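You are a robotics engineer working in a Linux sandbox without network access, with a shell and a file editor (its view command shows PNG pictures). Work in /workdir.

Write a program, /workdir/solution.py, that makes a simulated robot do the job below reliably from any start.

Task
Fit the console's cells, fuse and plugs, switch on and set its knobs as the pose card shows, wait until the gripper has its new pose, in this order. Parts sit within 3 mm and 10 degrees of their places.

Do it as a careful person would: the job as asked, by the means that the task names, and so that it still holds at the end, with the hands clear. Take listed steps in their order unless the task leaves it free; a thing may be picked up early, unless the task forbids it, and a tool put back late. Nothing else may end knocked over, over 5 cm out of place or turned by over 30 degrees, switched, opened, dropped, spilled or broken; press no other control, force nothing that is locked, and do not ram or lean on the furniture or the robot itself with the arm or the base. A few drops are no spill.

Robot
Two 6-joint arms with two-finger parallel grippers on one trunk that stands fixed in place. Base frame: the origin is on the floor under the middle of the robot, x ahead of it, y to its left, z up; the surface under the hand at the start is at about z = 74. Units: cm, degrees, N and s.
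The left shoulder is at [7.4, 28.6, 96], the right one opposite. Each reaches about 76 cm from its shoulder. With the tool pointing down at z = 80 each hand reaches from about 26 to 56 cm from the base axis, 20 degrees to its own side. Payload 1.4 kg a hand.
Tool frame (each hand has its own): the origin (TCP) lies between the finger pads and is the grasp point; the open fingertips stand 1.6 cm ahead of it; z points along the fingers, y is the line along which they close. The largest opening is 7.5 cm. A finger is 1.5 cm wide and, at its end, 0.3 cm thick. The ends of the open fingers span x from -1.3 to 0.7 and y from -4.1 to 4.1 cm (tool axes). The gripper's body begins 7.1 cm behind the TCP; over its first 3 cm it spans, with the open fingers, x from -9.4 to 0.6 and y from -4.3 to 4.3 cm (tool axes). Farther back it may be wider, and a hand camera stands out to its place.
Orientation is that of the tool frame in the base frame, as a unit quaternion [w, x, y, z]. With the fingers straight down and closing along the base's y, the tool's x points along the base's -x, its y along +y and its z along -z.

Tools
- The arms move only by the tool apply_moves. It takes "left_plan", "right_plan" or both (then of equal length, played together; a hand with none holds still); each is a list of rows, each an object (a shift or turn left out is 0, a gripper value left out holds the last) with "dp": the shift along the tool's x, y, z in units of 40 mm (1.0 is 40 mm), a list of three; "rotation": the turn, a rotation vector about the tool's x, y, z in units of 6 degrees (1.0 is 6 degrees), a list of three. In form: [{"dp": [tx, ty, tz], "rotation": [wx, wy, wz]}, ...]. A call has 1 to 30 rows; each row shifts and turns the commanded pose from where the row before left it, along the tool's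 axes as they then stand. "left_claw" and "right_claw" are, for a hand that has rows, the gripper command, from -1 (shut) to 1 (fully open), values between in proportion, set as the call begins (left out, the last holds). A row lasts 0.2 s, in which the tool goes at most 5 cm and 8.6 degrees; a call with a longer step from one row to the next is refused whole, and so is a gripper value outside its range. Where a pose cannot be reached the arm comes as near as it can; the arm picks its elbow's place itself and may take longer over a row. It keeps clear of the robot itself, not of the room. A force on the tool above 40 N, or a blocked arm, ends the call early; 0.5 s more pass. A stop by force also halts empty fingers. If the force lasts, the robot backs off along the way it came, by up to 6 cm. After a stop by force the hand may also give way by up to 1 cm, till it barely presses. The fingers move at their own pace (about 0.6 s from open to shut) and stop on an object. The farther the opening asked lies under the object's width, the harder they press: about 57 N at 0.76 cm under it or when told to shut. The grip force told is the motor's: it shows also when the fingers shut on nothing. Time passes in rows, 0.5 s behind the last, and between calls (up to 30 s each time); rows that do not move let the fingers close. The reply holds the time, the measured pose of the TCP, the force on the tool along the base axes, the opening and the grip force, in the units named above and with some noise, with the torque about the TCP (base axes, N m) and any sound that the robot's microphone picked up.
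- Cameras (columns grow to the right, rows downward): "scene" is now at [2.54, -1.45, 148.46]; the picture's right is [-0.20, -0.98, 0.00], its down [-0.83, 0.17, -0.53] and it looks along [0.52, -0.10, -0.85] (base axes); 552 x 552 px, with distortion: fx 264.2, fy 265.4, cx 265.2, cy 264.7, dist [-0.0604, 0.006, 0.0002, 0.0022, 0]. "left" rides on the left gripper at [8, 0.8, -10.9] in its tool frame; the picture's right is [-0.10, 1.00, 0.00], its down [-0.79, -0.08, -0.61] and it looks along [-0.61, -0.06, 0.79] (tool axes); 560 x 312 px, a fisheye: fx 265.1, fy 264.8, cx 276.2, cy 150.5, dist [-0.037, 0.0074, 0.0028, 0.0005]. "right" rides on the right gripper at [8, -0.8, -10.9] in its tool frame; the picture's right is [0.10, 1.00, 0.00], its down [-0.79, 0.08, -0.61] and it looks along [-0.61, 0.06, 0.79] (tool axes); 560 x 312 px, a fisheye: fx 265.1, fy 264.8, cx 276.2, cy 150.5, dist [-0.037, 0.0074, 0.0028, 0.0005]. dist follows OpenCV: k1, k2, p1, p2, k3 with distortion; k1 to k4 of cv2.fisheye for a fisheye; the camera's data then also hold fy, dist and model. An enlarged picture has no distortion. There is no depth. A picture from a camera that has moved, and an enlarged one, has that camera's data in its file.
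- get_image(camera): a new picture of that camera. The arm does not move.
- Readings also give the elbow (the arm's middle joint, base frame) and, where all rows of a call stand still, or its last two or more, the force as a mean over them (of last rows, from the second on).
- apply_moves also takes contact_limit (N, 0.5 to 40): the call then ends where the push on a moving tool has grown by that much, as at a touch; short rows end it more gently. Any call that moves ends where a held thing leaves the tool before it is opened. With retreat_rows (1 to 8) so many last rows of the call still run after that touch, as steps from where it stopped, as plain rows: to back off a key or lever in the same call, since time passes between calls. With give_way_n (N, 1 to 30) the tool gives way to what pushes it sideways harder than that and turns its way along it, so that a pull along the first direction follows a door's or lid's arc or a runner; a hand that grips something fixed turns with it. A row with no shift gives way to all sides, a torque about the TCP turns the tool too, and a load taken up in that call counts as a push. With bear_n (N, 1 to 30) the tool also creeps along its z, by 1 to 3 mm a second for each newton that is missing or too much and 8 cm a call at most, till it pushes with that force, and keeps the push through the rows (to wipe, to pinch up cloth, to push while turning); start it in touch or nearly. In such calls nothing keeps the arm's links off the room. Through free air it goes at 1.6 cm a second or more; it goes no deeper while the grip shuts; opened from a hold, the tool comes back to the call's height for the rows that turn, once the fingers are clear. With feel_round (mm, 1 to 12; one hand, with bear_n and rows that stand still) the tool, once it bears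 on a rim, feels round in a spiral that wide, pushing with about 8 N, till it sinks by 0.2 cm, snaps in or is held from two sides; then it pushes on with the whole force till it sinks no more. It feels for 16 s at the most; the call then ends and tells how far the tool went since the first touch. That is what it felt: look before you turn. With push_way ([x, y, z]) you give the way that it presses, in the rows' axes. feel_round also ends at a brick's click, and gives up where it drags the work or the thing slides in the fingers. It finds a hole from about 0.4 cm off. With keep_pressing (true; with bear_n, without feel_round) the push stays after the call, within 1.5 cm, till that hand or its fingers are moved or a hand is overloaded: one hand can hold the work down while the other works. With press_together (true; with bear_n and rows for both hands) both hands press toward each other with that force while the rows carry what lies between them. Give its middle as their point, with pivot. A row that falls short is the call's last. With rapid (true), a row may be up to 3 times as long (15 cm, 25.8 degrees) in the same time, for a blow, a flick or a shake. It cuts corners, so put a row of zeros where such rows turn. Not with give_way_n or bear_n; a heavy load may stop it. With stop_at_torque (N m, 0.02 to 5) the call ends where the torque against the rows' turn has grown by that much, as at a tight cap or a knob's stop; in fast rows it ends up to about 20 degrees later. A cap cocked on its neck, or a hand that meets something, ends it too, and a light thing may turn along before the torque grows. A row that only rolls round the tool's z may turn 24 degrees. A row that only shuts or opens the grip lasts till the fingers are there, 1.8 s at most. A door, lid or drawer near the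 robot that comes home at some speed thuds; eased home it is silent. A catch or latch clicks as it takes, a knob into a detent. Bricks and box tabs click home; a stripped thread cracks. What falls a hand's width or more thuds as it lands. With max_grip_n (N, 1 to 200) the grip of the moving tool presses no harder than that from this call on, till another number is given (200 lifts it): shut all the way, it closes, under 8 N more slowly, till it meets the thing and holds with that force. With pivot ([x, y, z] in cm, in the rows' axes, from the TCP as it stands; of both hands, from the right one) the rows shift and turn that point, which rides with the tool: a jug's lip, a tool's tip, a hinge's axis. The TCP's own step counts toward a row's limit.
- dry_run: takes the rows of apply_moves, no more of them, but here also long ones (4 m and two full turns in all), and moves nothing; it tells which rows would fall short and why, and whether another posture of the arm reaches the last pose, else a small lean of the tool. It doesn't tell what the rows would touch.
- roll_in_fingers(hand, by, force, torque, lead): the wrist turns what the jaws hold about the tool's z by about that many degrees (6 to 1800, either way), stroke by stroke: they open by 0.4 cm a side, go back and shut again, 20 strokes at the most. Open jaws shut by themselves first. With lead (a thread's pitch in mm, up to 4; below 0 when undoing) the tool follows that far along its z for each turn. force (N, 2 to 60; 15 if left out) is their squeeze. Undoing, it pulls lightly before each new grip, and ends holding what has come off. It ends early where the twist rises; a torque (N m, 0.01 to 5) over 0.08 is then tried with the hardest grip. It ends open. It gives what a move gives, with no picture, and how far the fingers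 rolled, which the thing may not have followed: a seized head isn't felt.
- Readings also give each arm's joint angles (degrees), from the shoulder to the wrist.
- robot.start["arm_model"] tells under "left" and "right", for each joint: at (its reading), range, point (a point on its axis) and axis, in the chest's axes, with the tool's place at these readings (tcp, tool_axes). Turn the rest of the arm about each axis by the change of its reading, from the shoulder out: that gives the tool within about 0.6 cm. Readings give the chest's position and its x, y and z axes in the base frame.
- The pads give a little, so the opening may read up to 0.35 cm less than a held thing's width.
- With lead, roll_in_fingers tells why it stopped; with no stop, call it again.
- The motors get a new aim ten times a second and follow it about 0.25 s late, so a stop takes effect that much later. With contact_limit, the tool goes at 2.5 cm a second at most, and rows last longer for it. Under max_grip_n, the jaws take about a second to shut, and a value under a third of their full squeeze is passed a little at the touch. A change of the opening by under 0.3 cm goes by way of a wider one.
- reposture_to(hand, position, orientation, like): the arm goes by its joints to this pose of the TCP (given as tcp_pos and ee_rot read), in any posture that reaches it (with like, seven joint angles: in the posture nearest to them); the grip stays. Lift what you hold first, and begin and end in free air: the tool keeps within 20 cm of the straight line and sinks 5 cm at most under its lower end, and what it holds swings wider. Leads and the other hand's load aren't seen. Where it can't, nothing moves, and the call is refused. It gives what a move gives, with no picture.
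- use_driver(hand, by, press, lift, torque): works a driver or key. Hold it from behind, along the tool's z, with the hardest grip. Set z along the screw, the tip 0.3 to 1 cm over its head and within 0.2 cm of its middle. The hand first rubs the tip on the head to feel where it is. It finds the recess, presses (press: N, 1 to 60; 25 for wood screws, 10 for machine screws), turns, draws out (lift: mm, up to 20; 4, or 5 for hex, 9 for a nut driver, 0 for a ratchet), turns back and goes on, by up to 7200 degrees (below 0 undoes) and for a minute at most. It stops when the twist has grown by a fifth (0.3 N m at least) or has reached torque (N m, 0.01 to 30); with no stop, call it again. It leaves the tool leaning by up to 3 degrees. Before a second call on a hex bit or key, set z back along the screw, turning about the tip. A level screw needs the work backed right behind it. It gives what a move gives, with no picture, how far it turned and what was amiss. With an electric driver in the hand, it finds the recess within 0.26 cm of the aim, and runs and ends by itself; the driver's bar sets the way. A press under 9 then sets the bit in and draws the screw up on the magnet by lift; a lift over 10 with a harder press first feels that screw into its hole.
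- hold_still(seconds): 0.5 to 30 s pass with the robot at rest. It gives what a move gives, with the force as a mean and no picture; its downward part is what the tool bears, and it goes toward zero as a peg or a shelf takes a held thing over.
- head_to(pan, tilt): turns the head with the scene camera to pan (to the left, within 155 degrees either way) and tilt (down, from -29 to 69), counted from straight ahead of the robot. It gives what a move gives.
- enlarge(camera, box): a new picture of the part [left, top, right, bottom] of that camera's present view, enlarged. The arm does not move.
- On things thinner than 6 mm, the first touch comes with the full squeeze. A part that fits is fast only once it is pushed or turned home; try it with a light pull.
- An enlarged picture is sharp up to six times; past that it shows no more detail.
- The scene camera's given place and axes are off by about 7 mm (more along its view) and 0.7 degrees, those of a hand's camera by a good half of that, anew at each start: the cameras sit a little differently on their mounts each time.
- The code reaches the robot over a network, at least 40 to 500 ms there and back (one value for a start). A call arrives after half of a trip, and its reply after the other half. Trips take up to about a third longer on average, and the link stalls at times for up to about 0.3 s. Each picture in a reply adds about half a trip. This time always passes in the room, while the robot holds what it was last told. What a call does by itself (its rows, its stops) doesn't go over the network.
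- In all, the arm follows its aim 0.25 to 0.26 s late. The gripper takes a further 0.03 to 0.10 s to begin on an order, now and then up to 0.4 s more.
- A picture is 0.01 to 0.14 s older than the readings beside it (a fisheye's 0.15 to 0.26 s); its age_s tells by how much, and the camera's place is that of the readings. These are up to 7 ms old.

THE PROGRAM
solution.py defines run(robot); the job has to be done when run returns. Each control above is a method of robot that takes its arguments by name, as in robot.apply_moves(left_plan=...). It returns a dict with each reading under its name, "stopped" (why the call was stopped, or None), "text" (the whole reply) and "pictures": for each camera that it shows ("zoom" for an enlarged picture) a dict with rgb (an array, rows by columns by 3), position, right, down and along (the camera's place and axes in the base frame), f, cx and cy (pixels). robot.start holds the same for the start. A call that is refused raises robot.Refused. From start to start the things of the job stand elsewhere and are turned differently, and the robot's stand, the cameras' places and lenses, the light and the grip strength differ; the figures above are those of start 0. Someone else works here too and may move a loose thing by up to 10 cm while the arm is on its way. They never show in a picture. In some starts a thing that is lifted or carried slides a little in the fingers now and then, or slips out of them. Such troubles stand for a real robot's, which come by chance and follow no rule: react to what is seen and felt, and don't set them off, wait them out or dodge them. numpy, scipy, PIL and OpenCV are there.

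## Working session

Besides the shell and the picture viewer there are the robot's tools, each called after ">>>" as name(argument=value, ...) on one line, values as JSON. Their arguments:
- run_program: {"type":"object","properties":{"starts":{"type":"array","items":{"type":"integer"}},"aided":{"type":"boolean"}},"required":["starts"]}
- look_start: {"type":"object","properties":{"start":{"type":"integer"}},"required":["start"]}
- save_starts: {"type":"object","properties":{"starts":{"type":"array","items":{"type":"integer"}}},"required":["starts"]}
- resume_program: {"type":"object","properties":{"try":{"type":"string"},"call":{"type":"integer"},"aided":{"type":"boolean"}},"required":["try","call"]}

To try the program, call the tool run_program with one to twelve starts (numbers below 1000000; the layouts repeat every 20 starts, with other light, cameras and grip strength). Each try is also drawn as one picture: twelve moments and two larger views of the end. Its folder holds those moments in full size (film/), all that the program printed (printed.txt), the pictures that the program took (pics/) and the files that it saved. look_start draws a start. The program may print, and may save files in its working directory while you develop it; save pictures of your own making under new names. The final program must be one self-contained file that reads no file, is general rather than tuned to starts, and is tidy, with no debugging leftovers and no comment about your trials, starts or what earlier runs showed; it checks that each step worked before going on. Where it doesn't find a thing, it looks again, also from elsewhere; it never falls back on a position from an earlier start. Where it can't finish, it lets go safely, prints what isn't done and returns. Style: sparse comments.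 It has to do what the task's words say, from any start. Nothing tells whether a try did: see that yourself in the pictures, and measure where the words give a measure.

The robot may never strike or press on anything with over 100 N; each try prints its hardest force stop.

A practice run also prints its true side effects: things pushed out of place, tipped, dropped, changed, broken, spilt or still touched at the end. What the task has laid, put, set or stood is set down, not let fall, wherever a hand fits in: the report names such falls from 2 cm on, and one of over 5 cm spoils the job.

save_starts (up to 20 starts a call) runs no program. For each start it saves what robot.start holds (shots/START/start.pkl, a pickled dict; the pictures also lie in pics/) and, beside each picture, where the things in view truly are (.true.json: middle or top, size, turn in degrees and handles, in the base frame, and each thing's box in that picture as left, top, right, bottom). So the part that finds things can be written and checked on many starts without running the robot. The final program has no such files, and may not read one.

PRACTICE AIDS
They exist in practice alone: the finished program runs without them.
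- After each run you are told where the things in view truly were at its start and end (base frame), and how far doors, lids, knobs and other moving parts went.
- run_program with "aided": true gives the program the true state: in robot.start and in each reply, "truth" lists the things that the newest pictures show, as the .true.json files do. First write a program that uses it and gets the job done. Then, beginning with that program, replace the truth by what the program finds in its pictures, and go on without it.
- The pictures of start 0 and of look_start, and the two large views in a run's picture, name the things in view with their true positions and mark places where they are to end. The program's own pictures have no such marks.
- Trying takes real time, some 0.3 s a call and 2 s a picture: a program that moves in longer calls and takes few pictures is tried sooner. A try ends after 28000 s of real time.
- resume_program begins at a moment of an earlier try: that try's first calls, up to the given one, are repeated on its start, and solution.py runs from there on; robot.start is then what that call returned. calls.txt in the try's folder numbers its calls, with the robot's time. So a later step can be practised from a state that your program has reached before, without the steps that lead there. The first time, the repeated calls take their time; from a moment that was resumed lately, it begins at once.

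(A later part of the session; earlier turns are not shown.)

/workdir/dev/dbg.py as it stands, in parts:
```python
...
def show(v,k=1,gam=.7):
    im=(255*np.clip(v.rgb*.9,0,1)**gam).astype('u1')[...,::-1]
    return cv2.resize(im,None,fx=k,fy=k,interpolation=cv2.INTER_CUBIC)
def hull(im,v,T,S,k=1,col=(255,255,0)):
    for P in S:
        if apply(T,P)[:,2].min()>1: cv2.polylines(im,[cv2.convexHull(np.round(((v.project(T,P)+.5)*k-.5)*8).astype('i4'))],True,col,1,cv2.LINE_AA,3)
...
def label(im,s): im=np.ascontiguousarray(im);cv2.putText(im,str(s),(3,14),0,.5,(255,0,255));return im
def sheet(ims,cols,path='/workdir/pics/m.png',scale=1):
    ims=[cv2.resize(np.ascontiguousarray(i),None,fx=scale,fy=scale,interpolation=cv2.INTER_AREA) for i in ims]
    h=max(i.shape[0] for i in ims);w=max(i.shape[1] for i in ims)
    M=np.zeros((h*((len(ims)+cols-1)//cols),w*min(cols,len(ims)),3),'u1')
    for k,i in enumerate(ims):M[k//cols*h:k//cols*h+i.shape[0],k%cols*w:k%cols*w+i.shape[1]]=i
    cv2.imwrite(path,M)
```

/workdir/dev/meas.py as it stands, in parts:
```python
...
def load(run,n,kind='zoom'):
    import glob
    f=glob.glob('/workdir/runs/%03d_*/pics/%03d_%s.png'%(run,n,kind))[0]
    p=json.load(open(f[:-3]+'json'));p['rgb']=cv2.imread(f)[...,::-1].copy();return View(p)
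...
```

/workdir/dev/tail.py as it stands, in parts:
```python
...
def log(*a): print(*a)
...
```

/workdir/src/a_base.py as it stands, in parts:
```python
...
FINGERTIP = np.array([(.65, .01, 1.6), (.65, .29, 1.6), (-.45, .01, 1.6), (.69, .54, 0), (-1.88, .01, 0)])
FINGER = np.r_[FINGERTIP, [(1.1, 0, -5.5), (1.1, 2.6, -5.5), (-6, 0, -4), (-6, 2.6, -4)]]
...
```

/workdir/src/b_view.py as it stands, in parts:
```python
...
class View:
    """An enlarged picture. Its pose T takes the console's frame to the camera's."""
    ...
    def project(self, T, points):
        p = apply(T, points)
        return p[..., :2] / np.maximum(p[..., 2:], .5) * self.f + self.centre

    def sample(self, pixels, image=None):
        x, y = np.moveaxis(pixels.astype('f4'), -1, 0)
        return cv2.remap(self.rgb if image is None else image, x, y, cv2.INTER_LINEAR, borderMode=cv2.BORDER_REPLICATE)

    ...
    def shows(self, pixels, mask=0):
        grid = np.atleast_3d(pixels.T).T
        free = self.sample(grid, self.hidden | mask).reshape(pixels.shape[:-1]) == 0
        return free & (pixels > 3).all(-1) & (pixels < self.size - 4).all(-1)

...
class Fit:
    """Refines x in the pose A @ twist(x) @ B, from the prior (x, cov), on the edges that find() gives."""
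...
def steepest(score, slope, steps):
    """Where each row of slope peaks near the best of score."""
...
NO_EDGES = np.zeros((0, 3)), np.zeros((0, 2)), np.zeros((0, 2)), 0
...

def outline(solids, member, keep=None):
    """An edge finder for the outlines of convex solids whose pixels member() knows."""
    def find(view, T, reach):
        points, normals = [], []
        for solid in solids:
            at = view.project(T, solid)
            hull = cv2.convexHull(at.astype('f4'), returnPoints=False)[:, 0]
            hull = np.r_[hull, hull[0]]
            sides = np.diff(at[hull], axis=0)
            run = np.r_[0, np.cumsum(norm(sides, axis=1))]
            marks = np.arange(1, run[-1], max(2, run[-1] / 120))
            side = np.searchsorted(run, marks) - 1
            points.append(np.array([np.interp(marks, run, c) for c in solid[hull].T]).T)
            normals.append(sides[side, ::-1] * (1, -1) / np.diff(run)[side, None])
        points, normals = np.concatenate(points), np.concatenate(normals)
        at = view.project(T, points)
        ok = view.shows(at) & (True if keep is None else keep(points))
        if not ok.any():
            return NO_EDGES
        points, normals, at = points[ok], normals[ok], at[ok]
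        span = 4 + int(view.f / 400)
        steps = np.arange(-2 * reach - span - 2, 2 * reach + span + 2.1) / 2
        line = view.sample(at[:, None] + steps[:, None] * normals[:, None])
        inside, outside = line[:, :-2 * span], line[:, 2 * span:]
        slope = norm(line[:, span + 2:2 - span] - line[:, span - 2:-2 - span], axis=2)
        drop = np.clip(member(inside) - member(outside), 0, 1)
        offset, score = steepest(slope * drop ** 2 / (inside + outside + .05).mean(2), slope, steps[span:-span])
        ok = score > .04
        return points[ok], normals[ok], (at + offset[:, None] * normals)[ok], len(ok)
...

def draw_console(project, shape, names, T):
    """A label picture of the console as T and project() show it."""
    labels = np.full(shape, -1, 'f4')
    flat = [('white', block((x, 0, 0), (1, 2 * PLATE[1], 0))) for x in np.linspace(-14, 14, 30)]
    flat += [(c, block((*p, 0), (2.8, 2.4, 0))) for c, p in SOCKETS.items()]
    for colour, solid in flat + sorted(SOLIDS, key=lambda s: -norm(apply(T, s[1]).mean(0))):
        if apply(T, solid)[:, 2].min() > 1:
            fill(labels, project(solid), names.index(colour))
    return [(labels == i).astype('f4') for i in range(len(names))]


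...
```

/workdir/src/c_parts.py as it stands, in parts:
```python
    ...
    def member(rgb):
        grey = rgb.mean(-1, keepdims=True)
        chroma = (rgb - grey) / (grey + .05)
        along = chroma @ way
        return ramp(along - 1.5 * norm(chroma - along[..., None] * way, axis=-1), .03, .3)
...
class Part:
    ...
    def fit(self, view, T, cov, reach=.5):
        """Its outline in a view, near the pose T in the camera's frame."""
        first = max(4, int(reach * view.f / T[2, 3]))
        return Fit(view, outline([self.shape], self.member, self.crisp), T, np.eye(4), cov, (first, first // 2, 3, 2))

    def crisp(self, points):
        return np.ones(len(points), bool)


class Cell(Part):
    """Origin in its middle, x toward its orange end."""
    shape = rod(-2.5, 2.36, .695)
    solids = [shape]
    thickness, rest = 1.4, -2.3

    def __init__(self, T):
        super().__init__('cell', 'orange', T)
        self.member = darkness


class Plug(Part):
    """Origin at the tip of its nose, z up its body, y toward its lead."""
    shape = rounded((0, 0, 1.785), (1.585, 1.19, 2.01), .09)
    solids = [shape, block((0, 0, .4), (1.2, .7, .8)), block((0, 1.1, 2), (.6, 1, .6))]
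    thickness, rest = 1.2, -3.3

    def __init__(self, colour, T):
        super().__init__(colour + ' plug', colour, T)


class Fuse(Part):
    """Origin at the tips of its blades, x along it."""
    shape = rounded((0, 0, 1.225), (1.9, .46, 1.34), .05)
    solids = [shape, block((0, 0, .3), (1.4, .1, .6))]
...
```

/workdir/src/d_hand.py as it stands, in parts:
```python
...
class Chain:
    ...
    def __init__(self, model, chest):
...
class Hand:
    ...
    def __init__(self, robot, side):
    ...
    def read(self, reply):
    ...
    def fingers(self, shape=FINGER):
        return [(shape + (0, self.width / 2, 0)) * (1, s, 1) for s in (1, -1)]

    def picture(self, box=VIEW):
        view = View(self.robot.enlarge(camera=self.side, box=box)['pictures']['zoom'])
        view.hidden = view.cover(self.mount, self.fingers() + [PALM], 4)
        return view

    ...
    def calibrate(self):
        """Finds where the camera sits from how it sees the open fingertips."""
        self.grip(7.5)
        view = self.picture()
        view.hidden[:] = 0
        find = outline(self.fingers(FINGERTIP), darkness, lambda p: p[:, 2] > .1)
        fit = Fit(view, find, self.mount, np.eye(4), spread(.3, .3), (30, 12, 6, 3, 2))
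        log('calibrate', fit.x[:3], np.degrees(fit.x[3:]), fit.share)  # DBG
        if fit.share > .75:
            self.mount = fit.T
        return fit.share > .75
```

```bash
cd /workdir && cat src/e_job.py dev/tail.py dev/x2.py dev/dbg.py
```

```text
# ---------------------------------------------------------------- the job

class Job:
    def __init__(self, robot):
        self.robot = robot
        self.left, self.right = self.hands = Hand(robot, 'left'), Hand(robot, 'right')
        self.head = self.seen = None

    def zoom(self, points, T=np.eye(4)):
        """An enlarged picture of the scene camera round points of the frame T (base frame, as that camera tells it)."""
        at = self.head.project(inv(self.head.told) @ T, points)
        size = int(np.clip(np.ptp(at, axis=0).max(), 90, self.head.size.min()))
        corner = np.clip((at.min(0) + at.max(0) - size) / 2, 0, self.head.size - size).astype(int)
        view = View(self.robot.enlarge(camera='scene', box=[*corner.tolist(), *(corner + size).tolist()])['pictures']['zoom'])
        view.T = inv(view.told) @ T
        return view

    def find_console(self):
        for hand in self.hands:
            hand.park()
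        for pan, tilt in ((0, 55), (-25, 50), (25, 50), (0, 40)):
            self.robot.head_to(pan=pan, tilt=tilt)
            self.head = View(self.robot.get_image(camera='scene')['pictures']['scene'])
            for T in search_console(self.head, 78)[:3]:
                view = self.zoom(block((0, 0, 0), (32, 18, 0)), T)
                fit = track_console(view, view.T, np.eye(4), spread(2, 3))
                if fit and fit.hits > 120:
                    self.seen = view.told @ fit.T
                    for hand in self.hands:
                        hand.console = shift(*self.seen[:3, 3]) @ turn('z', heading(self.seen[:, 0]))
                    return
        raise Trouble('the console was not found')

    def survey(self):
        view = self.zoom(block((2, 0, MAT_Z), (50, 24, 0)), self.seen)
        view.balance()
        keep(None, view)  # DBG
        found = find_parts(view)
        for part, share in found: log(part.name, part.T[:3, 3], heading(part.T[:, 0]), share)  # DBG
        return [part for part, _ in found]

    def ready(self, hand, x):
        for place in ((x, -13, 8), (x, -16, 2), (x / 2, -15, 4), (x, -12, 4)):
            hand.travel(grip_pose(place, 90), opening=7.5)
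            hand.look()
            if place[2] < 5 and hand.calibrate():
                return
        raise Trouble('the %s camera does not show its fingertips' % hand.side)




# ======== debug tail
import pickle
np.set_printoptions(precision=2,suppress=True,linewidth=170)
LOG=[]
class Spy:
    def __init__(s,robot): s._r=robot;s.start=robot.start;s.Refused=robot.Refused;s.n=0;s.t=0;s.pics=[]
    def __getattr__(s,name):
        f=getattr(s._r,name)
        def call(**kw):
            r=f(**kw);s.n+=1;s.t=r.get('time',s.t)
            if name=='enlarge': s.pics.append(r['pictures']['zoom'])
            else:
                odd=[l for l in r['text'].split('\n') if not l.startswith(('time','left','right','chest','head'))]
                if odd or r['stopped']: print('   >> call',s.n,name,r['stopped'] or '',odd)
            return r
        return call
def dump(name='log.pkl'): pickle.dump(LOG,open(name,'wb'))
def log(*a): print(*a)
TAG=['']
def keep(hand,view):
    LOG.append(dict(tag=TAG[0],n=SPY[0].n,pic=SPY[0].pics[-1],T=view.T,side=hand and hand.side,mount=hand and hand.mount,width=hand and hand.width,pose=hand and hand.pose,reading=hand and hand.reading,command=hand and hand.command,load=hand and hand.load))
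SPY=[None]
def spied(main):
    def run(robot):
        SPY[0]=Spy(robot)
        try: main(SPY[0])
        finally: dump()
    return run
@spied
def run(robot):
    job=Job(robot);job.find_console();parts=job.survey()
    h=job.right;job.ready(h,8)
    cells=[p for p in parts if isinstance(p,Cell) and p.T[0,0]>.9 and p.T[0,3]>15]
    for cell,bay in list(zip(cells,BAYS))[:3]:
        TAG[0]='pick';print('== pick',cell.T[:3,3])
        grip=grip_pose((.1,0,-.35),180)
        h.travel(shift(z=2.5)@cell.T@grip,opening=2.8)
        def goal(view):
            f=cell.fit(view,view.T@cell.T,LYING)
            T=inv(view.T)@f.T;print('   cell',T[:3,3],heading(T[:,0]),f.hits,round(f.share,2))
            if f.share>.6: cell.T=shift(*T[:2,3],cell.rest)@turn('z',heading(T[:,0]))
            return cell.T
        h.guide(goal,inv(grip),np.array([.25,.12,.15]),1.2)
        h.grip(0);TAG[0]='grasp';v=h.look();print('width',h.width,h.reply['right_grasp_force'])
        held=inv(h.pose)@cell.T;print('held',held[:3,3],np.degrees(rotvec(held@grip)))
        def inhand(v,held):
            f=cell.fit(v,h.mount@held,np.diag([.2,.05,.1,.001,.04,.02])**2);T=inv(h.mount)@f.T
            print('   inhand',T[:3,3],np.degrees(rotvec(T@grip)),f.hits,round(f.share,2));return T
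        inhand(v,held)
        h.go(shift(z=4)@h.pose);TAG[0]='lifted';v=h.look();held=inhand(v,held)
        h.load=[apply(held,cell.shape)]
        seat=shift(*bay,.8);TAG[0]='over'
        h.travel(shift(z=3)@seat@inv(held))
        def goal(view):
            inhand(view,held);return shift(z=1.7)@seat
        h.guide(goal,held,np.array([.1,.12,.25]))
        TAG[0]='down'
        for k in range(6):
            h.send([shift(z=-.25*j)@h.command for j in(1,2,3)]+[shift(z=-.75)@h.command]*2)
            v=h.look();r=h.reply;q=h.chain.solve(h.reading,h.q)[0];dq=q-h.chain.solve(h.command,h.q)[0]
            tau=h.chain.forward(q)[1].T@np.r_[np.array(r['right_mean force'])/100,r['right_torque']]
            print('down',gap(seat,h.pose@held)[:3],'F',r['right_mean force'],'dq',np.degrees(dq),'tau',tau);inhand(v,held)
            if r['right_mean force'][2]>16:break
        h.send([shift(z=.5)@h.reading]);h.grip(2.4);h.load=[];h.go(shift(z=4)@h.pose);TAG[0]='after';h.look()
    h.park()
import sys,glob,json,pickle,time
sys.path.insert(0,'/workdir/dev')
exec(''.join(open(f).read() for f in sorted(glob.glob('/workdir/src/[a-y]_*.py'))))
np.set_printoptions(precision=2,suppress=True,linewidth=170)
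TK=frame(np.c_[np.array([-1,-1,0])/2**.5,np.array([1,-1,0])/2**.5,[0,0,1]],[49.1,-6.0,78.3])
def loadpic(run,n,kind='zoom'):
    f=glob.glob('/workdir/runs/%03d_*/pics/%03d_%s.png'%(run,n,kind))[0]
    p=json.load(open(f[:-3]+'json'));p['rgb']=cv2.imread(f)[...,::-1].copy();return p
def show(v,k=1,gam=.7):
    im=(255*np.clip(v.rgb*.9,0,1)**gam).astype('u1')[...,::-1]
    return cv2.resize(im,None,fx=k,fy=k,interpolation=cv2.INTER_CUBIC)
def hull(im,v,T,S,k=1,col=(255,255,0)):
    for P in S:
        if apply(T,P)[:,2].min()>1: cv2.polylines(im,[cv2.convexHull(np.round(((v.project(T,P)+.5)*k-.5)*8).astype('i4'))],True,col,1,cv2.LINE_AA,3)
def dots(im,v,T,find,k=1,reach=2):
    P,n,x,_=find(v,T,reach);r=((x-v.project(T,P))*n).sum(1)
    for p,e in zip(x,r): cv2.circle(im,tuple(int(a) for a in np.round((p+.5)*k-.5)),1,(0,255,0) if abs(e)<.8 else (255,0,255),-1)
def label(im,s): im=np.ascontiguousarray(im);cv2.putText(im,str(s),(3,14),0,.5,(255,0,255));return im
def sheet(ims,cols,path='/workdir/pics/m.png',scale=1):
    ims=[cv2.resize(np.ascontiguousarray(i),None,fx=scale,fy=scale,interpolation=cv2.INTER_AREA) for i in ims]
    h=max(i.shape[0] for i in ims);w=max(i.shape[1] for i in ims)
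    M=np.zeros((h*((len(ims)+cols-1)//cols),w*min(cols,len(ims)),3),'u1')
    for k,i in enumerate(ims):M[k//cols*h:k//cols*h+i.shape[0],k%cols*w:k%cols*w+i.shape[1]]=i
    cv2.imwrite(path,M)
```

```bash
cd /workdir && cat > dev/t.py <<'E'
from dbg import *
L=pickle.load(open('/workdir/runs/013_start6/log.pkl','rb'))
print([(i,l['tag']) for i,l in enumerate(L)])
E
python3 dev/t.py; cat runs/013_start6/printed.txt | cut -c1-200 | head -150
```

```text
[(0, ''), (1, ''), (2, ''), (3, 'pick'), (4, 'pick'), (5, 'pick'), (6, 'grasp'), (7, 'lifted'), (8, 'over'), (9, 'over'), (10, 'over'), (11, 'over'), (12, 'over'), (13, 'over'), (14, 'over'), (15, 'down'), (16, 'down'), (17, 'down'), (18, 'down'), (19, 'down'), (20, 'down'), (21, 'after'), (22, 'pick'), (23, 'pick'), (24, 'pick'), (25, 'grasp'), (26, 'lifted'), (27, 'over'), (28, 'over'), (29, 'over'), (30, 'over'), (31, 'over'), (32, 'over'), (33, 'over'), (34, 'down'), (35, 'down'), (36, 'down'), (37, 'down'), (38, 'down'), (39, 'down'), (40, 'after'), (41, 'pick'), (42, 'pick'), (43, 'pick'), (44, 'grasp'), (45, 'lifted'), (46, 'over'), (47, 'over'), (48, 'over'), (49, 'over'), (50, 'over'), (51, 'over'), (52, 'over'), (53, 'down'), (54, 'down'), (55, 'down'), (56, 'down'), (57, 'down'), (58, 'down'), (59, 'after')]
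   >> call 4 get_image  ['taken']
cell [21.5  -5.98 -2.3 ] -1.9942495529153497 0.5584415584415584
cell [21.46  3.07 -2.3 ] 179.95269838706835 0.7671232876712328
cell [21.5  -1.43 -2.3 ] 0.21259498614375213 0.7066666666666667
cell [21.5   7.58 -2.3 ] 0.07352044894851208 0.7361111111111112
red plug [ 5.2  10.82 -3.3 ] -0.7009620710493608 1.0
yellow plug [13.6 10.8 -3.3] 1.3642996897569486 0.8421052631578947
green plug [ 1.   10.83 -3.31] -0.28186737375045046 0.9714285714285714
blue plug [ 9.4  10.82 -3.3 ] -0.5381822169142135 1.0
fuse [-19.52  -3.97  -3.35] 0.29240318321436237 1.0
calibrate [ 0.52 -0.5  -0.6 ] [-0.   -0.    0.07] 0.972972972972973
== pick [21.5  -5.98 -2.3 ]
   cell [21.52 -5.77 -2.3 ] -16.854597990836908 25 0.22
  guide [-0.07  0.04 -2.5 ] [-0.28  0.15 -0.03] None
    nudge [-0.05  1.98  0.87 -2.92  0.    0.  ] lead [-0.29  2.74  1.39 -3.28 -0.06 -0.08] got [-0.06  2.41  0.62 -2.43  0.13  0.05]
   cell [21.54 -5.73 -2.3 ] -16.425607183444036 23 0.21
  guide [-0.21  0.01 -1.12] [-0.27  0.77  0.07] None
    nudge [ 0.1   1.51  0.92 -3.11  0.    0.  ] lead [ 0.58  2.27  1.44 -3.47 -0.06 -0.04] got [ 0.4   1.63  0.84 -2.92  0.07 -0.07]
   cell [21.65 -5.77 -2.3 ] -12.597637245458484 24 0.21
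  guide [-0.06  0.05 -0.  ] [-0.36  0.33 -0.15] None
width 0.0 45.0
held [0.19 0.43 1.65] [-1.82  0.34  0.13]
   inhand [-0.56  0.09  1.61] [-1.84 -0.36 -5.14] 24 0.56
   inhand [0.11 0.26 1.62] [-1.83  0.76 -1.7 ] 16 0.3
   inhand [ 0.41 -0.04  1.32] [-1.77  5.28 -3.79] 38 0.66
  guide [-0.52  0.6  -2.46] [-0.88 -1.02 -0.1 ] (145, 1.0)
    nudge [-0.45  5.86 -6.59  2.    0.    0.  ] lead [-0.69  6.62 -7.11  2.36 -0.09 -0.07] got [-0.46  5.8  -6.67  2.36  0.05  0.06]
   inhand [0.4  0.34 1.62] [-1.84  0.88 -4.04] 18 0.3
  guide [-0.32  0.12 -0.53] [-0.4   0.29  0.39] (126, 0.98)
    nudge [-0.12  1.69 -3.3   1.49 -0.47 -0.52] lead [-0.36  2.45 -3.82  1.85 -0.83 -0.92] got [-0.03  1.53 -2.89  1.34 -0.34 -0.4 ]
   inhand [-0.14  0.4   1.55] [-1.83  0.85 -1.52] 24 0.48
  guide [-0.1   0.05 -0.43] [-0.2   0.17  0.01] (129, 0.98)
    nudge [ 0.    0.    0.93 -1.13  0.    0.  ] lead [-0.1   0.27  1.45 -1.49 -0.15 -0.16] got [ 0.03 -0.16  0.44 -0.5   0.01  0.03]
   inhand [-0.12  0.43  1.57] [-1.82  1.08 -1.48] 27 0.53
  guide [-0.04  0.01 -0.34] [-0.25  0.05  0.01] (127, 0.98)
    nudge [ 0.    0.    0.76 -0.81  0.    0.  ] lead [-0.04  0.13  1.28 -1.17 -0.05 -0.06] got [ 0.13  0.25  0.25 -0.72  0.12 -0.02]
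   inhand [-0.12  0.49  1.52] [-1.83  0.71 -1.42] 25 0.48
  guide [ 0.1  -0.03  0.01] [-0.38 -0.06 -0.02] (123, 0.97)
    nudge [0.   0.   0.   0.23 0.   0.  ] lead [-0.05 -0.03  0.31  0.59 -0.05 -0.01] got [ 0.04 -0.04  0.17  0.45  0.09  0.04]
   inhand [-0.29  0.43  1.53] [-1.83  0.74 -1.44] 24 0.5
  guide [-0.1   0.05 -0.01] [-0.2   0.38  0.  ] (125, 0.98)
    nudge [ 0.    0.    0.   -0.24  0.    0.  ] lead [-0.03  0.    0.04 -0.6  -0.04 -0.02] got [-0.08  0.21 -0.43 -0.14 -0.1  -0.08]
   inhand [-0.17  0.48  1.52] [-1.83  0.82 -1.47] 25 0.49
  guide [ 0.05 -0.02  0.03] [-0.24  0.08 -0.02] (125, 0.98)
down [-0.19  0.07  1.23] F [1.09, 0.66, 0.17] dq [ 0.06 -0.28 -0.23  0.26 -0.04 -0.06] tau [ 0.11 -0.23 -0.31 -0.27 -0.   -0.01]
   inhand [-0.18  0.55  1.49] [-1.83  0.71 -1.26] 26 0.52
down [-0.39  0.16  0.95] F [-0.18, -0.05, 0.23] dq [ 0.03 -0.4  -1.06  0.76 -0.02 -0.09] tau [ 0.02 -0.03  0.04  0.1  -0.02 -0.01]
   inhand [-0.1   0.63  1.46] [-1.83  0.76 -1.13] 24 0.44
down [-0.45  0.19  0.36] F [0.15, 0.05, 0.61] dq [-0.01 -0.57 -1.12  0.87 -0.02 -0.04] tau [-0.   -0.3  -0.17 -0.01  0.01 -0.  ]
   inhand [0.27 0.69 1.48] [-1.84  0.53 -3.44] 19 0.32
down [-0.4   0.16 -0.53] F [-0.69, -0.01, 0.56] dq [-0.04 -0.9  -0.13  0.21 -0.02 -0.06] tau [ 0.11 -0.13  0.07  0.2  -0.06  0.02]
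   inhand [0.08 0.17 1.6 ] [-1.84  0.89 -3.1 ] 9 0.15
down [-0.44  0.18 -0.54] F [1.98, 1.17, 5.5] dq [ 0.03 -1.29 -0.97  1.32  0.1   0.01] tau [ 0.18 -2.83 -1.71 -0.28  0.03 -0.01]
   inhand [0.11 0.11 1.58] [-1.83  0.91 -2.55] 18 0.33
down [-0.44  0.18 -0.56] F [0.31, 0.46, 7.26] dq [ 0.   -1.75 -1.72  2.54  0.1  -0.02] tau [ 0.14 -3.35 -1.62  0.22  0.05  0.01]
   inhand [0.12 0.11 1.57] [-1.84  0.37 -2.6 ] 18 0.33
== pick [21.5  -1.43 -2.3 ]
   cell [21.51 -1.42 -2.35] 0.5521117670389738 76 0.63
  guide [ 0.06  0.07 -3.16] [-0.66 -0.73  0.84] (27, 0.96)
    nudge [-0.05  3.45  0.5  -3.02  0.   -0.9 ] lead [-0.29  4.21  1.02 -3.38 -0.18 -1.26] got [-0.16  3.48  0.92 -3.26  0.   -0.89]
   cell [21.63 -1.4  -2.37] 0.16090559788290681 66 0.55
  guide [-0.27  0.04 -0.99] [-0.22  0.42  0.11] None
    nudge [ 0.14  1.67  0.16 -2.13  0.    0.  ] lead [ 0.62  2.43  0.68 -2.49 -0.06 -0.11] got [ 0.38  1.65  0.39 -2.04  0.11 -0.02]
   cell [21.55 -1.43 -2.36] 0.1732943434786356 56 0.47
  guide [-0.18  0.06  0.05] [-0.31  0.45 -0.07] None
width 1.3 57.9
held [-0.3  -0.11  1.1 ] [-0.35 -0.34  0.07]
   inhand [-0.61 -0.    1.17] [-0.35  8.59  0.15] 26 0.6
   inhand [-0.77 -0.11  1.06] [-0.36  0.97  2.99] 18 0.33
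   inhand [-0.76  0.    1.2 ] [-0.65 11.5   0.62] 20 0.48
  guide [ 0.02 -0.42 -1.59] [-0.57 -0.22  0.36] (115, 1.0)
    nudge [ 0.32  0.    2.47 -2.35 -0.45  0.  ] lead [ 0.56  0.27  2.99 -2.71 -0.73  0.  ] got [ 0.21 -0.03  2.96 -2.72 -0.24 -0.05]
   inhand [-0.77 -0.01  1.2 ] [-0.67 11.98  0.18] 22 0.52
  guide [-0.   -0.23 -0.67] [-0.42 -0.15  0.17] (105, 1.0)
    nudge [ 0.28  0.    1.54 -1.59  0.    0.  ] lead [ 0.52  0.09  2.06 -1.95 -0.15  0.01] got [ 0.07 -0.07  1.26 -1.19  0.   -0.04]
   inhand [-0.75 -0.12  1.18] [-0.69 12.1  -2.15] 23 0.53
  guide [-0.2  -0.07  0.23] [-0.39 -0.16  0.1 ] (102, 1.0)
    nudge [ 0.17  0.   -0.58  0.31  0.    0.  ] lead [ 0.41  0.05 -1.1   0.67 -0.04  0.02] got [ 0.1   0.08 -0.58  0.62  0.11 -0.05]
   inhand [-0.76  0.06  1.17] [-0.66 12.16  2.29] 22 0.52
  guide [-0.28  0.02  0.1 ] [-0.42  0.12 -0.03] (103, 1.0)
    nudge [-0.07  0.   -0.34 -0.22 -0.42  0.  ] lead [-0.55 -0.01 -0.86 -0.58 -0.74  0.02] got [-0.32  0.06 -0.64 -0.23 -0.18  0.09]
   inhand [-0.77 -0.1   1.19] [-0.69 12.12 -2.25] 25 0.6
  guide [ 0.16 -0.08 -0.06] [-0.47 -0.75  0.03] (104, 1.0)
    nudge [0.   0.   0.19 0.19 0.   0.  ] lead [-0.07 -0.02  0.71  0.55 -0.17 -0.02] got [ 0.02 -0.21  0.65  0.26  0.08 -0.03]
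   inhand [-0.77  0.02  1.19] [-0.67 12.2   1.  ] 23 0.55
  guide [-0.15  0.03  0.01] [-0.31 -0.16 -0.  ] (103, 1.0)
    nudge [ 0.    0.    0.   -0.34  0.    0.  ] lead [-0.03  0.06  0.02 -0.7  -0.07  0.  ] got [ 0.05  0.26 -0.35 -0.14  0.01  0.05]
   inhand [-0.75 -0.11  1.17] [-0.7  12.07 -2.56] 26 0.62
  guide [-0.01 -0.03  0.06] [-0.33 -0.38  0.04] (103, 1.0)
down [-0.34  0.13  1.6 ] F [0.6, -0.01, 0.64] dq [ 0.11 -0.33 -1.05  0.86  0.13  0.08] tau [-0.11 -0.34 -0.27 -0.09  0.01 -0.03]
   inhand [-0.78 -0.08  1.19] [-0.69 12.29 -1.14] 24 0.57
down [-0.42  0.17  1.06] F [-0.12, 0.2, 0.01] dq [ 0.11 -0.53 -1.17  0.95  0.15  0.09] tau [ 0.15 -0.01 -0.01 -0.01 -0.07 -0.03]
   inhand [-0.77 -0.06  1.18] [-0.69 12.29 -1.1 ] 24 0.57
down [-0.47  0.13  0.74] F [-0.28, 0.34, 3.31] dq [ 0.06 -1.1  -1.06  1.17 -0.07  0.05] tau [ 0.19 -1.41 -0.65  0.17 -0.03  0.02]
   inhand [-0.62 -0.09  1.18] [-0.6   8.61 -2.04] 24 0.55
down [-0.48  0.11  0.66] F [0.46, 0.52, 5.48] dq [ 0.11 -1.65 -1.54  2.2  -0.07  0.09] tau [ 0.1  -2.46 -1.31  0.07 -0.01  0.03]
   inhand [-0.61 -0.11  1.18] [-0.61  8.88 -1.77] 24 0.53
down [-0.47  0.09  0.61] F [0.23, 1.0, 8.43] dq [ 0.09 -2.46 -1.61  2.95 -0.18  0.07] tau [ 0.35 -3.76 -1.96  0.16 -0.02  0.05]
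   inhand [-0.61 -0.13  1.18] [-0.61  8.77 -2.07] 21 0.47
down [-0.48  0.08  0.54] F [0.22, 0.98, 11.4] dq [ 0.11 -3.01 -2.07  3.96 -0.18  0.09] tau [ 0.31 -5.03 -2.55  0.29 -0.01  0.08]
   inhand [-0.61 -0.14  1.17] [-0.61  8.82 -2.37] 22 0.49
== pick [21.5   7.58 -2.3 ]
   cell [21.69  7.6  -2.35] 0.33387565000666786 62 0.52
  guide [-0.08  0.47 -2.49] [ 0.21  0.37 -0.08] None
    nudge [-0.59  1.84  0.31 -2.58  0.    0.  ] lead [-0.83  2.6   0.83 -2.94 -0.01 -0.13] got [-0.57  1.58  0.71 -2.65  0.05 -0.1 ]
   cell [21.63  7.68 -2.35] -1.0061950024218713 67 0.56
  guide [-0.13  0.07 -1.26] [-0.06  0.07  0.39] None
    nudge [ 0.    1.87  0.28 -2.17  0.    0.  ] lead [-0.08  2.63  0.8  -2.53 -0.02 -0.01] got [ 0.11  1.59  0.77 -2.39  0.11  0.11]
   cell [21.65  7.68 -2.38] -0.4153536573739103 51 0.42
  guide [-0.15  0.07 -0.01] [-0.16  0.1   0.44] None
width 1.27 57.7
held [-0.27 -0.1   1.23] [-0.06 -0.05 -0.36]
   inhand [-0.57 -0.01  1.39] [-0.03 10.38  0.12] 31 0.67
   inhand [-0.74 -0.03  1.21] [-0.06 -0.56  0.92] 14 0.34
   inhand [-0.76 -0.07  1.28] [-0.13  7.89  0.42] 21 0.47
  guide [-0.07 -0.15 -1.38] [ 0.17 -0.22  0.16] (123, 1.0)
    nudge [ 0.23  0.    1.97 -2.5   0.    0.  ] lead [ 0.47  0.23  2.49 -2.86  0.1   0.07] got [ 0.25  0.06  1.88 -2.4   0.09 -0.  ]
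   inhand [-0.78 -0.13  1.33] [-0.12  8.12 -2.2 ] 17 0.4
  guide [-0.08  0.01 -0.5 ] [-0.02 -0.49 -0.  ] (113, 1.0)
    nudge [0.04 0.   0.   0.   0.   0.  ] lead [ 0.28  0.05  0.18 -0.14  0.    0.02] got [ 0.05  0.04 -0.04  0.01 -0.    0.05]
   inhand [-0.84 -0.03  1.15] [-0.05 -2.43  1.12] 18 0.45
  guide [-0.04  0.03 -0.49] [-0.02 -0.51 -0.03] (108, 1.0)
    nudge [0. 0. 0. 0. 0. 0.] lead [ 0.07  0.    0.07 -0.04  0.   -0.01] got [-0.02  0.03 -0.08  0.05  0.   -0.02]
   inhand [-0.84 -0.03  1.15] [-0.05 -2.59  1.13] 18 0.44
  guide [-0.02  0.05 -0.49] [-0.01 -0.51 -0.09] (105, 1.0)
    nudge [0.   0.   0.12 0.   0.   0.  ] lead [ 0.03 -0.01  0.64 -0.03  0.    0.  ] got [ 0.04 -0.05  0.22 -0.06  0.12  0.04]
   inhand [-0.83 -0.03  1.11] [-0.04 -3.7   0.97] 17 0.42
  guide [-0.1   0.05 -0.45] [-0.04 -0.4  -0.03] (101, 1.0)
    nudge [0. 0. 0. 0. 0. 0.] lead [-0.    0.01  0.12  0.01 -0.04 -0.01] got [-0.07  0.05 -0.15  0.22 -0.11 -0.08]
   inhand [-0.81 -0.02  1.34] [-0.13  7.59  0.43] 16 0.39
  guide [-0.13  0.09 -0.47] [ 0.1  -0.32 -0.08] (100, 1.0)
    nudge [ 0.    0.    0.98 -1.63  0.    0.  ] lead [ 0.02 -0.01  1.5  -1.99  0.02  0.02] got [-0.04 -0.11  0.97 -1.54 -0.03 -0.04]
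   inhand [-0.8  -0.06  1.38] [-0.14  9.82  0.39] 17 0.39
  guide [ 0.02  0.02 -0.09] [-0.17 -0.9  -0.08] (106, 1.0)
down [-0.15  0.04  1.46] F [0.31, -0.27, 0.47] dq [-0.05 -0.69 -0.48  0.4  -0.08  0.1 ] tau [-0.13 -0.19 -0.13 -0.01  0.07 -0.03]
   inhand [-0.82 -0.04  1.35] [-0.13  7.82  0.09] 18 0.43
down [-0.41  0.12  0.94] F [0.42, 0.65, 1.9] dq [-0.07 -0.8  -0.93  0.52 -0.22 -0.06] tau [ 0.2  -0.76 -0.51 -0.   -0.06  0.01]
   inhand [-0.64 -0.12  1.22] [-0.06  0.62 -1.25] 17 0.39
down [-0.4   0.08  0.85] F [0.15, 0.72, 4.91] dq [-0.05 -1.46 -1.29  1.54 -0.22 -0.04] tau [ 0.27 -1.97 -1.09  0.1  -0.02  0.01]
   inhand [-0.66 -0.05  1.23] [-0.06 -0.65  0.4 ] 12 0.28
down [-0.41  0.07  0.75] F [-0.45, 0.76, 7.46] dq [ 0.01 -2.2  -1.46  2.33 -0.23  0.02] tau [ 0.37 -2.8  -1.33  0.41 -0.04  0.02]
   inhand [-0.19 -0.06  0.88] [-0.   -7.58 -0.28] 22 0.47
   >> call 126 apply_moves  ['heard: snap']
down [-0.41  0.04  0.34] F [-0.41, 0.43, 9.3] dq [-0.01 -2.58 -1.57  2.82 -0.23  0.  ] tau [ 0.24 -3.53 -1.68  0.47  0.06  0.01]
   inhand [-0.31 -0.12  0.73] [  0.02 -10.23  -0.13] 16 0.35
down [-0.41  0.03  0.33] F [-1.16, 0.51, 12.22] dq [ 0.01 -3.36 -1.9   3.93 -0.11  0.02] tau [ 0.31 -4.54 -2.    0.77  0.09  0.08]
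   inhand [-0.51 -0.12  0.89] [  0.02 -10.4   -0.35] 13 0.3
```

```bash
cd /workdir && cat > dev/t.py <<'E'
from dbg import *
L=pickle.load(open('/workdir/runs/013_start6/log.pkl','rb'))
ims=[]
for i in (3,5,6,22,24,25,26,33,39):
    l=L[i];v=View(l['pic']);im=show(v)
    hull(im,v,l['mount'],[(FINGER+(0,l['width']/2,0))*(1,s,1) for s in(1,-1)])
    ims.append(label(im,'%d %s'%(i,l['tag'])))
print(v.size,v.f)
sheet(ims,3,scale=.85)
E
python3 dev/t.py
```

```text
[560 560] 492.8
```

View /workdir/pics/m.png

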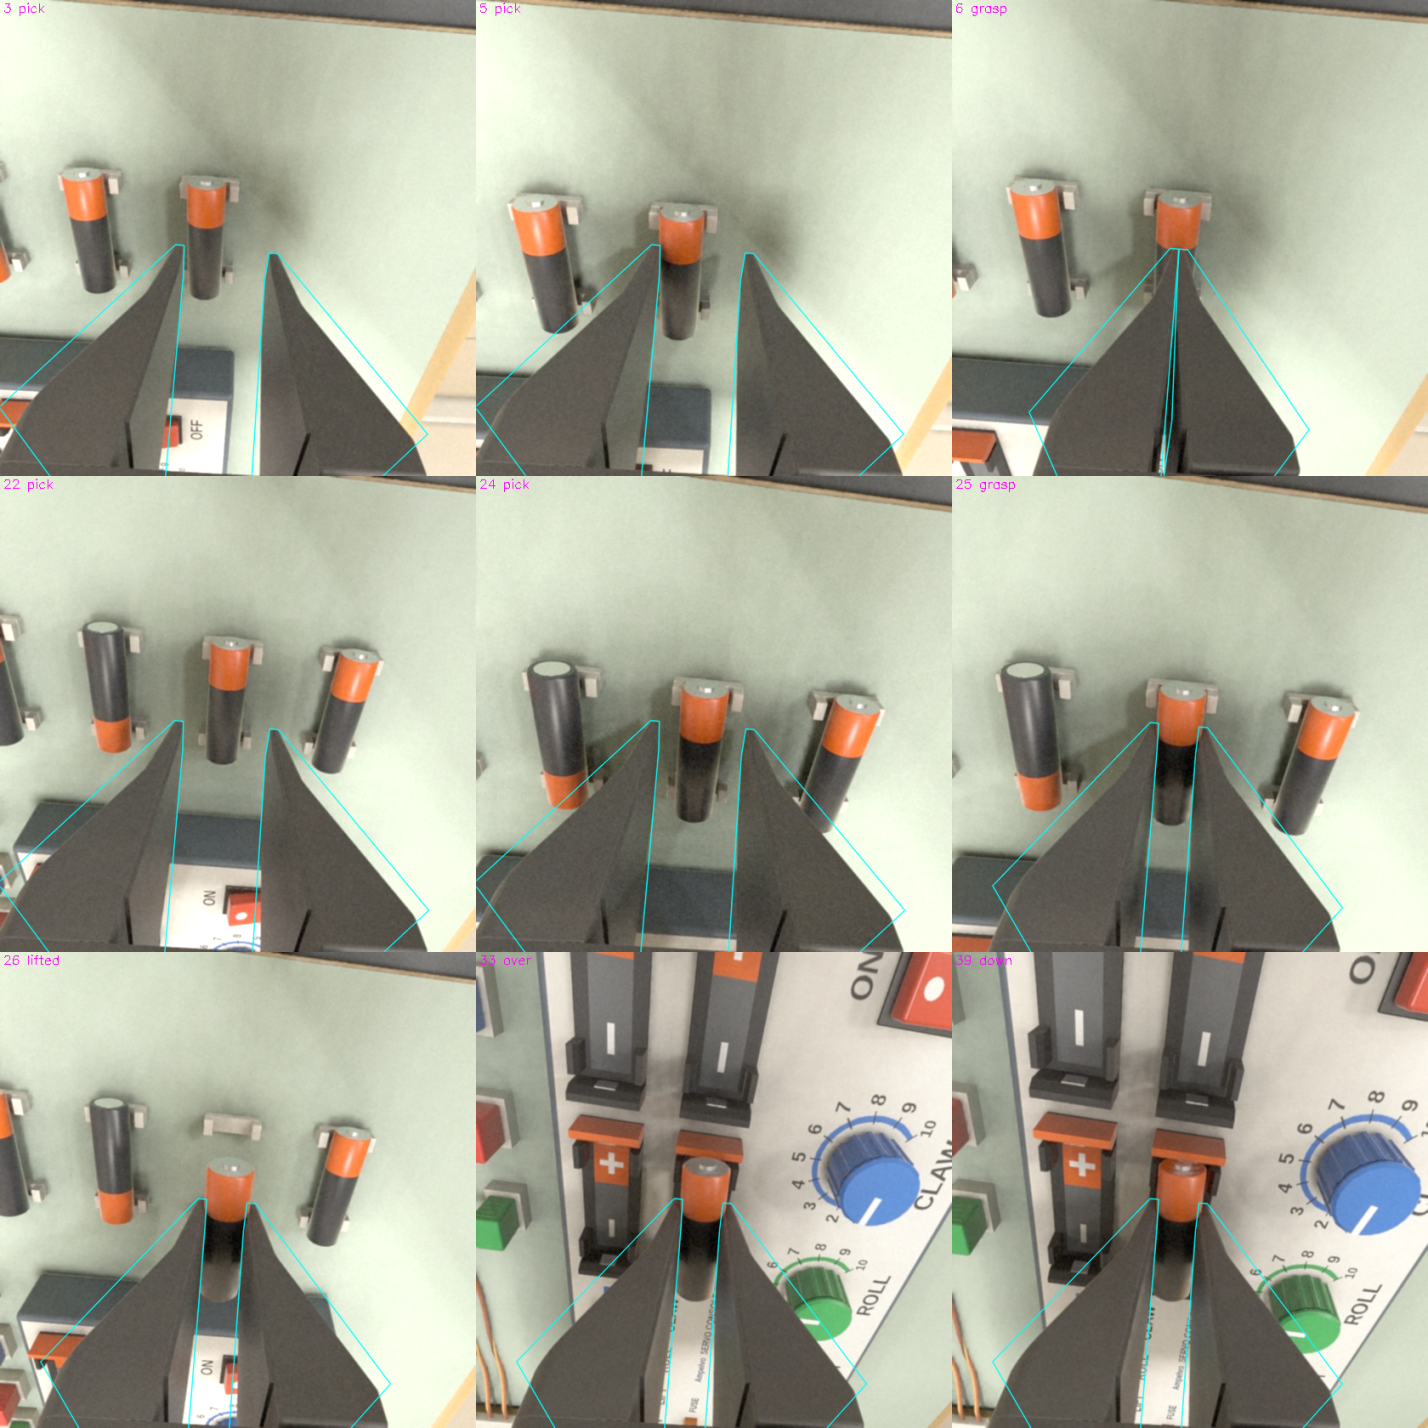

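```bash
cd /workdir && cat > dev/t.py <<'E'
from dbg import *
L=pickle.load(open('/workdir/runs/013_start6/log.pkl','rb'))
ims=[]
for i,(x,y) in ((24,(270,320)),(24,(95,305)),(26,(270,320)),(33,(270,320)),(39,(270,320)),(58,(270,320))):
    l=L[i];v=View(l['pic']);im=show(v,4)[4*(y-100):4*(y+110),4*(x-45):4*(x+45)]
    ims.append(label(im,'%d %s'%(i,l['tag'])))
sheet(ims,6,scale=.7)
E
python3 dev/t.py
```

```text
(no output)
```

View /workdir/pics/m.png

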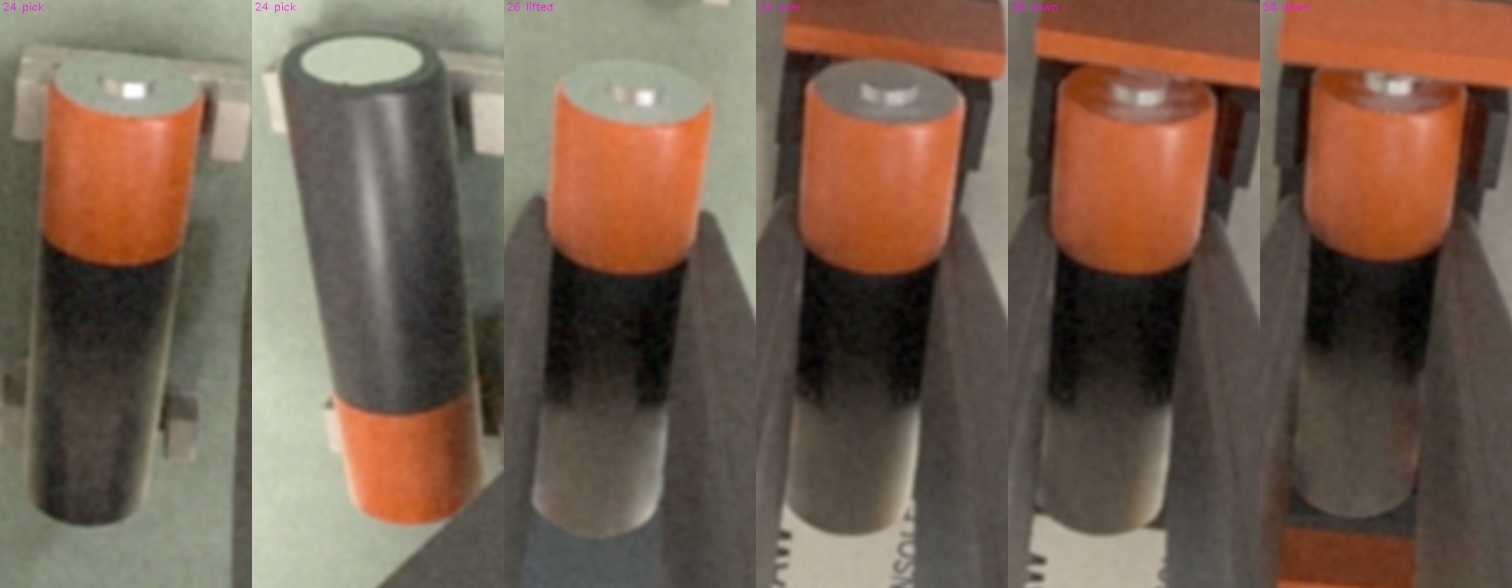

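```bash
cd /workdir && python3 - <<'E'
import re
s=open('src/b_view.py').read()
a=s.index('def outline(');b=s.index('def draw_console')
s=s[:a]+'''def contour(view, T, solid):
    """Points along the outline of a convex solid, and their outward normals in the picture."""
    at = view.project(T, solid)
    hull = cv2.convexHull(at.astype('f4'), returnPoints=False)[:, 0]
    hull = np.r_[hull, hull[0]]
    sides = np.diff(at[hull], axis=0)
    run = np.r_[0, np.cumsum(norm(sides, axis=1))]
    marks = np.arange(1, run[-1], max(2, run[-1] / 120))
    side = np.searchsorted(run, marks) - 1
    return np.array([np.interp(marks, run, c) for c in solid[hull].T]).T, sides[side, ::-1] * (1, -1) / np.diff(run)[side, None]


def locate(view, T, reach, points, normals, member, keep=True):
    """Where, near these points, the pixels that member() knows come to an end."""
    at = view.project(T, points)
    ok = view.shows(at) & keep if len(at) else []
    if not np.any(ok):
        return NO_EDGES
    points, normals, at = points[ok], normals[ok], at[ok]
    span = 4 + int(view.f / 400)
    steps = np.arange(-2 * reach - span - 2, 2 * reach + span + 2.1) / 2
    line = view.sample(at[:, None] + steps[:, None] * normals[:, None])
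    inside, outside = line[:, :-2 * span], line[:, 2 * span:]
    slope = norm(line[:, span + 2:2 - span] - line[:, span - 2:-2 - span], axis=2)
    drop = np.clip(member(inside) - member(outside), 0, 1)
    offset, score = steepest(slope * drop ** 2 / (inside + outside + .05).mean(2), slope, steps[span:-span])
    ok = score > .04
    return points[ok], normals[ok], (at + offset[:, None] * normals)[ok], len(ok)


def joined(edges):
    *columns, tried = zip(*edges)
    return (*map(np.concatenate, columns), sum(tried))


'''+s[b:]
open('src/b_view.py','w').write(s)

s=open('src/c_parts.py').read()
s=s.replace('''        return Fit(view, outline([self.shape], self.member, self.crisp), T, np.eye(4), cov, (first, first // 2, 3, 2))

    def crisp(self, points):
        return np.ones(len(points), bool)
''','''        return Fit(view, self.edges, T, np.eye(4), cov, (first, first // 2, 3, 2))

    def edges(self, view, T, reach):
        return locate(view, T, reach, *contour(view, T, self.shape), self.member)
''')
s=s.replace('''        super().__init__('cell', 'orange', T)
        self.member = darkness
''','''        super().__init__('cell', 'orange', T)

    def edges(self, view, T, reach):
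        """The outline of the wrapper and the rims of its orange band; the end faces are mirrors."""
        points, normals = contour(view, T, self.shape)
        x, eye = points[:, 0], inv(T)[:3, 3]
        edges = [locate(view, T, reach, points, normals, self.member, (x > self.band + .1) & (x < 2.3)),
                 locate(view, T, reach, points, normals, darkness, x < self.band - .1)]
        a = np.arctan2(eye[2], eye[1]) + np.linspace(-.9, .9, int(np.clip(.6 * view.f / norm(eye), 5, 20)))
        for end, way in ((self.band, -1), (2.36, 1)):
            rim = np.c_[end + 0 * a, .695 * np.cos(a), .695 * np.sin(a)]
            at = view.project(T, rim)
            across = np.gradient(at, axis=0)[:, ::-1] * (1, -1)
            across *= np.sign(((view.project(T, rim + (way * .1, 0, 0)) - at) * across).sum(1))[:, None]
            edges.append(locate(view, T, reach, rim, across / (norm(across, axis=1, keepdims=True) + 1e-9), self.member))
        return joined(edges)
''')
s=s.replace("thickness, rest = 1.4, -2.3","thickness, rest, band = 1.4, -2.3, .85")
open('src/c_parts.py','w').write(s)

s=open('src/d_hand.py').read()
s=s.replace('''        find = outline(self.fingers(FINGERTIP), darkness, lambda p: p[:, 2] > .1)
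''','''
        def find(view, T, reach):
            outlines = [contour(view, T, tip) for tip in self.fingers(FINGERTIP)]
            return joined(locate(view, T, reach, points, normals, darkness, points[:, 2] > .1) for points, normals in outlines)

''')
open('src/d_hand.py','w').write(s)
E
cat > dev/t.py <<'E'
from dbg import *
L=pickle.load(open('/workdir/runs/006_start0/log.pkl','rb'))
Ts=pickle.load(open('/workdir/dev/Ts1.pkl','rb'))
print(type(L),len(L),type(Ts),len(Ts));print(L[0].keys() if isinstance(L[0],dict) else [type(x) for x in L[0]]);print(Ts[0] if isinstance(Ts,list) else list(Ts.items())[0])
E
python3 dev/t.py; sed -n 1,25p dev/meas.py
```

```text
<class 'dict'> 3 <class 'dict'> 54
import sys;sys.path.insert(0,'/workdir/dev')
from vis import *
import os
D=pickle.load(open('/workdir/runs/006_start0/log.pkl','rb'))
VW={i:View(e['pic']) for i,e in enumerate(D['log'])}
if not os.path.exists('/workdir/dev/Ts1.pkl'):
    Ts=pickle.load(open('/workdir/dev/Ts0.pkl','rb'));E=print_edges()
    for i in list(Ts):
        Ts[i]=fit_console(VW[i],Ts[i],E,sig=(5,.3),reaches=(4,3,2,2))[0]
        if D['log'][i+1]['tag']=='near': Ts[i+1]=inv(VW[i+1].told)@VW[i].told@Ts[i]
    pickle.dump(Ts,open('/workdir/dev/Ts1.pkl','wb'))
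Ts=pickle.load(open('/workdir/dev/Ts1.pkl','rb'))
def wire(im,v,T,B,to,col=(255,255,0)):
    x=to(v.px(apply(T,B)))
    if len(B)==8:
        for a in range(8):
            for b in(1,2,4):
                if not a&b: cv2.line(im,tuple(np.round(x[a]*8).astype(int).tolist()),tuple(np.round(x[a|b]*8).astype(int).tolist()),col,1,cv2.LINE_AA,3)
    else: cv2.polylines(im,[cv2.convexHull(np.round(x*8).astype('i4'))],True,col,1,cv2.LINE_AA,3)
def crop(i,c,half,boxes=(),N=440,gain=1.,gam=.7,v=None,T=None):
    if v is None: v=VW[i];T=Ts[i]
    pc=apply(T,np.array([c],float))[0];x0=v.px(pc);k=N/2/(half*v.f/pc[2])
    sg=1 if D['log'][i]['cam']=='scene' else -1
    A=np.array([[sg*k,0,N/2-sg*k*x0[0]],[0,sg*k,N/2-sg*k*x0[1]]])
    im=(255*np.clip(gain*cv2.warpAffine(v.rgb,A,(N,N),flags=cv2.INTER_CUBIC)/255,0,1)**gam).astype('u1')[...,::-1].copy()Traceback (most recent call last):
  File "/workdir/dev/t.py", line 4, in <module>
    print(type(L),len(L),type(Ts),len(Ts));print(L[0].keys() if isinstance(L[0],dict) else [type(x) for x in L[0]]);print(Ts[0] if isinstance(Ts,list) else list(Ts.items())[0])
                                                                           ~^^^
KeyError: 0
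```

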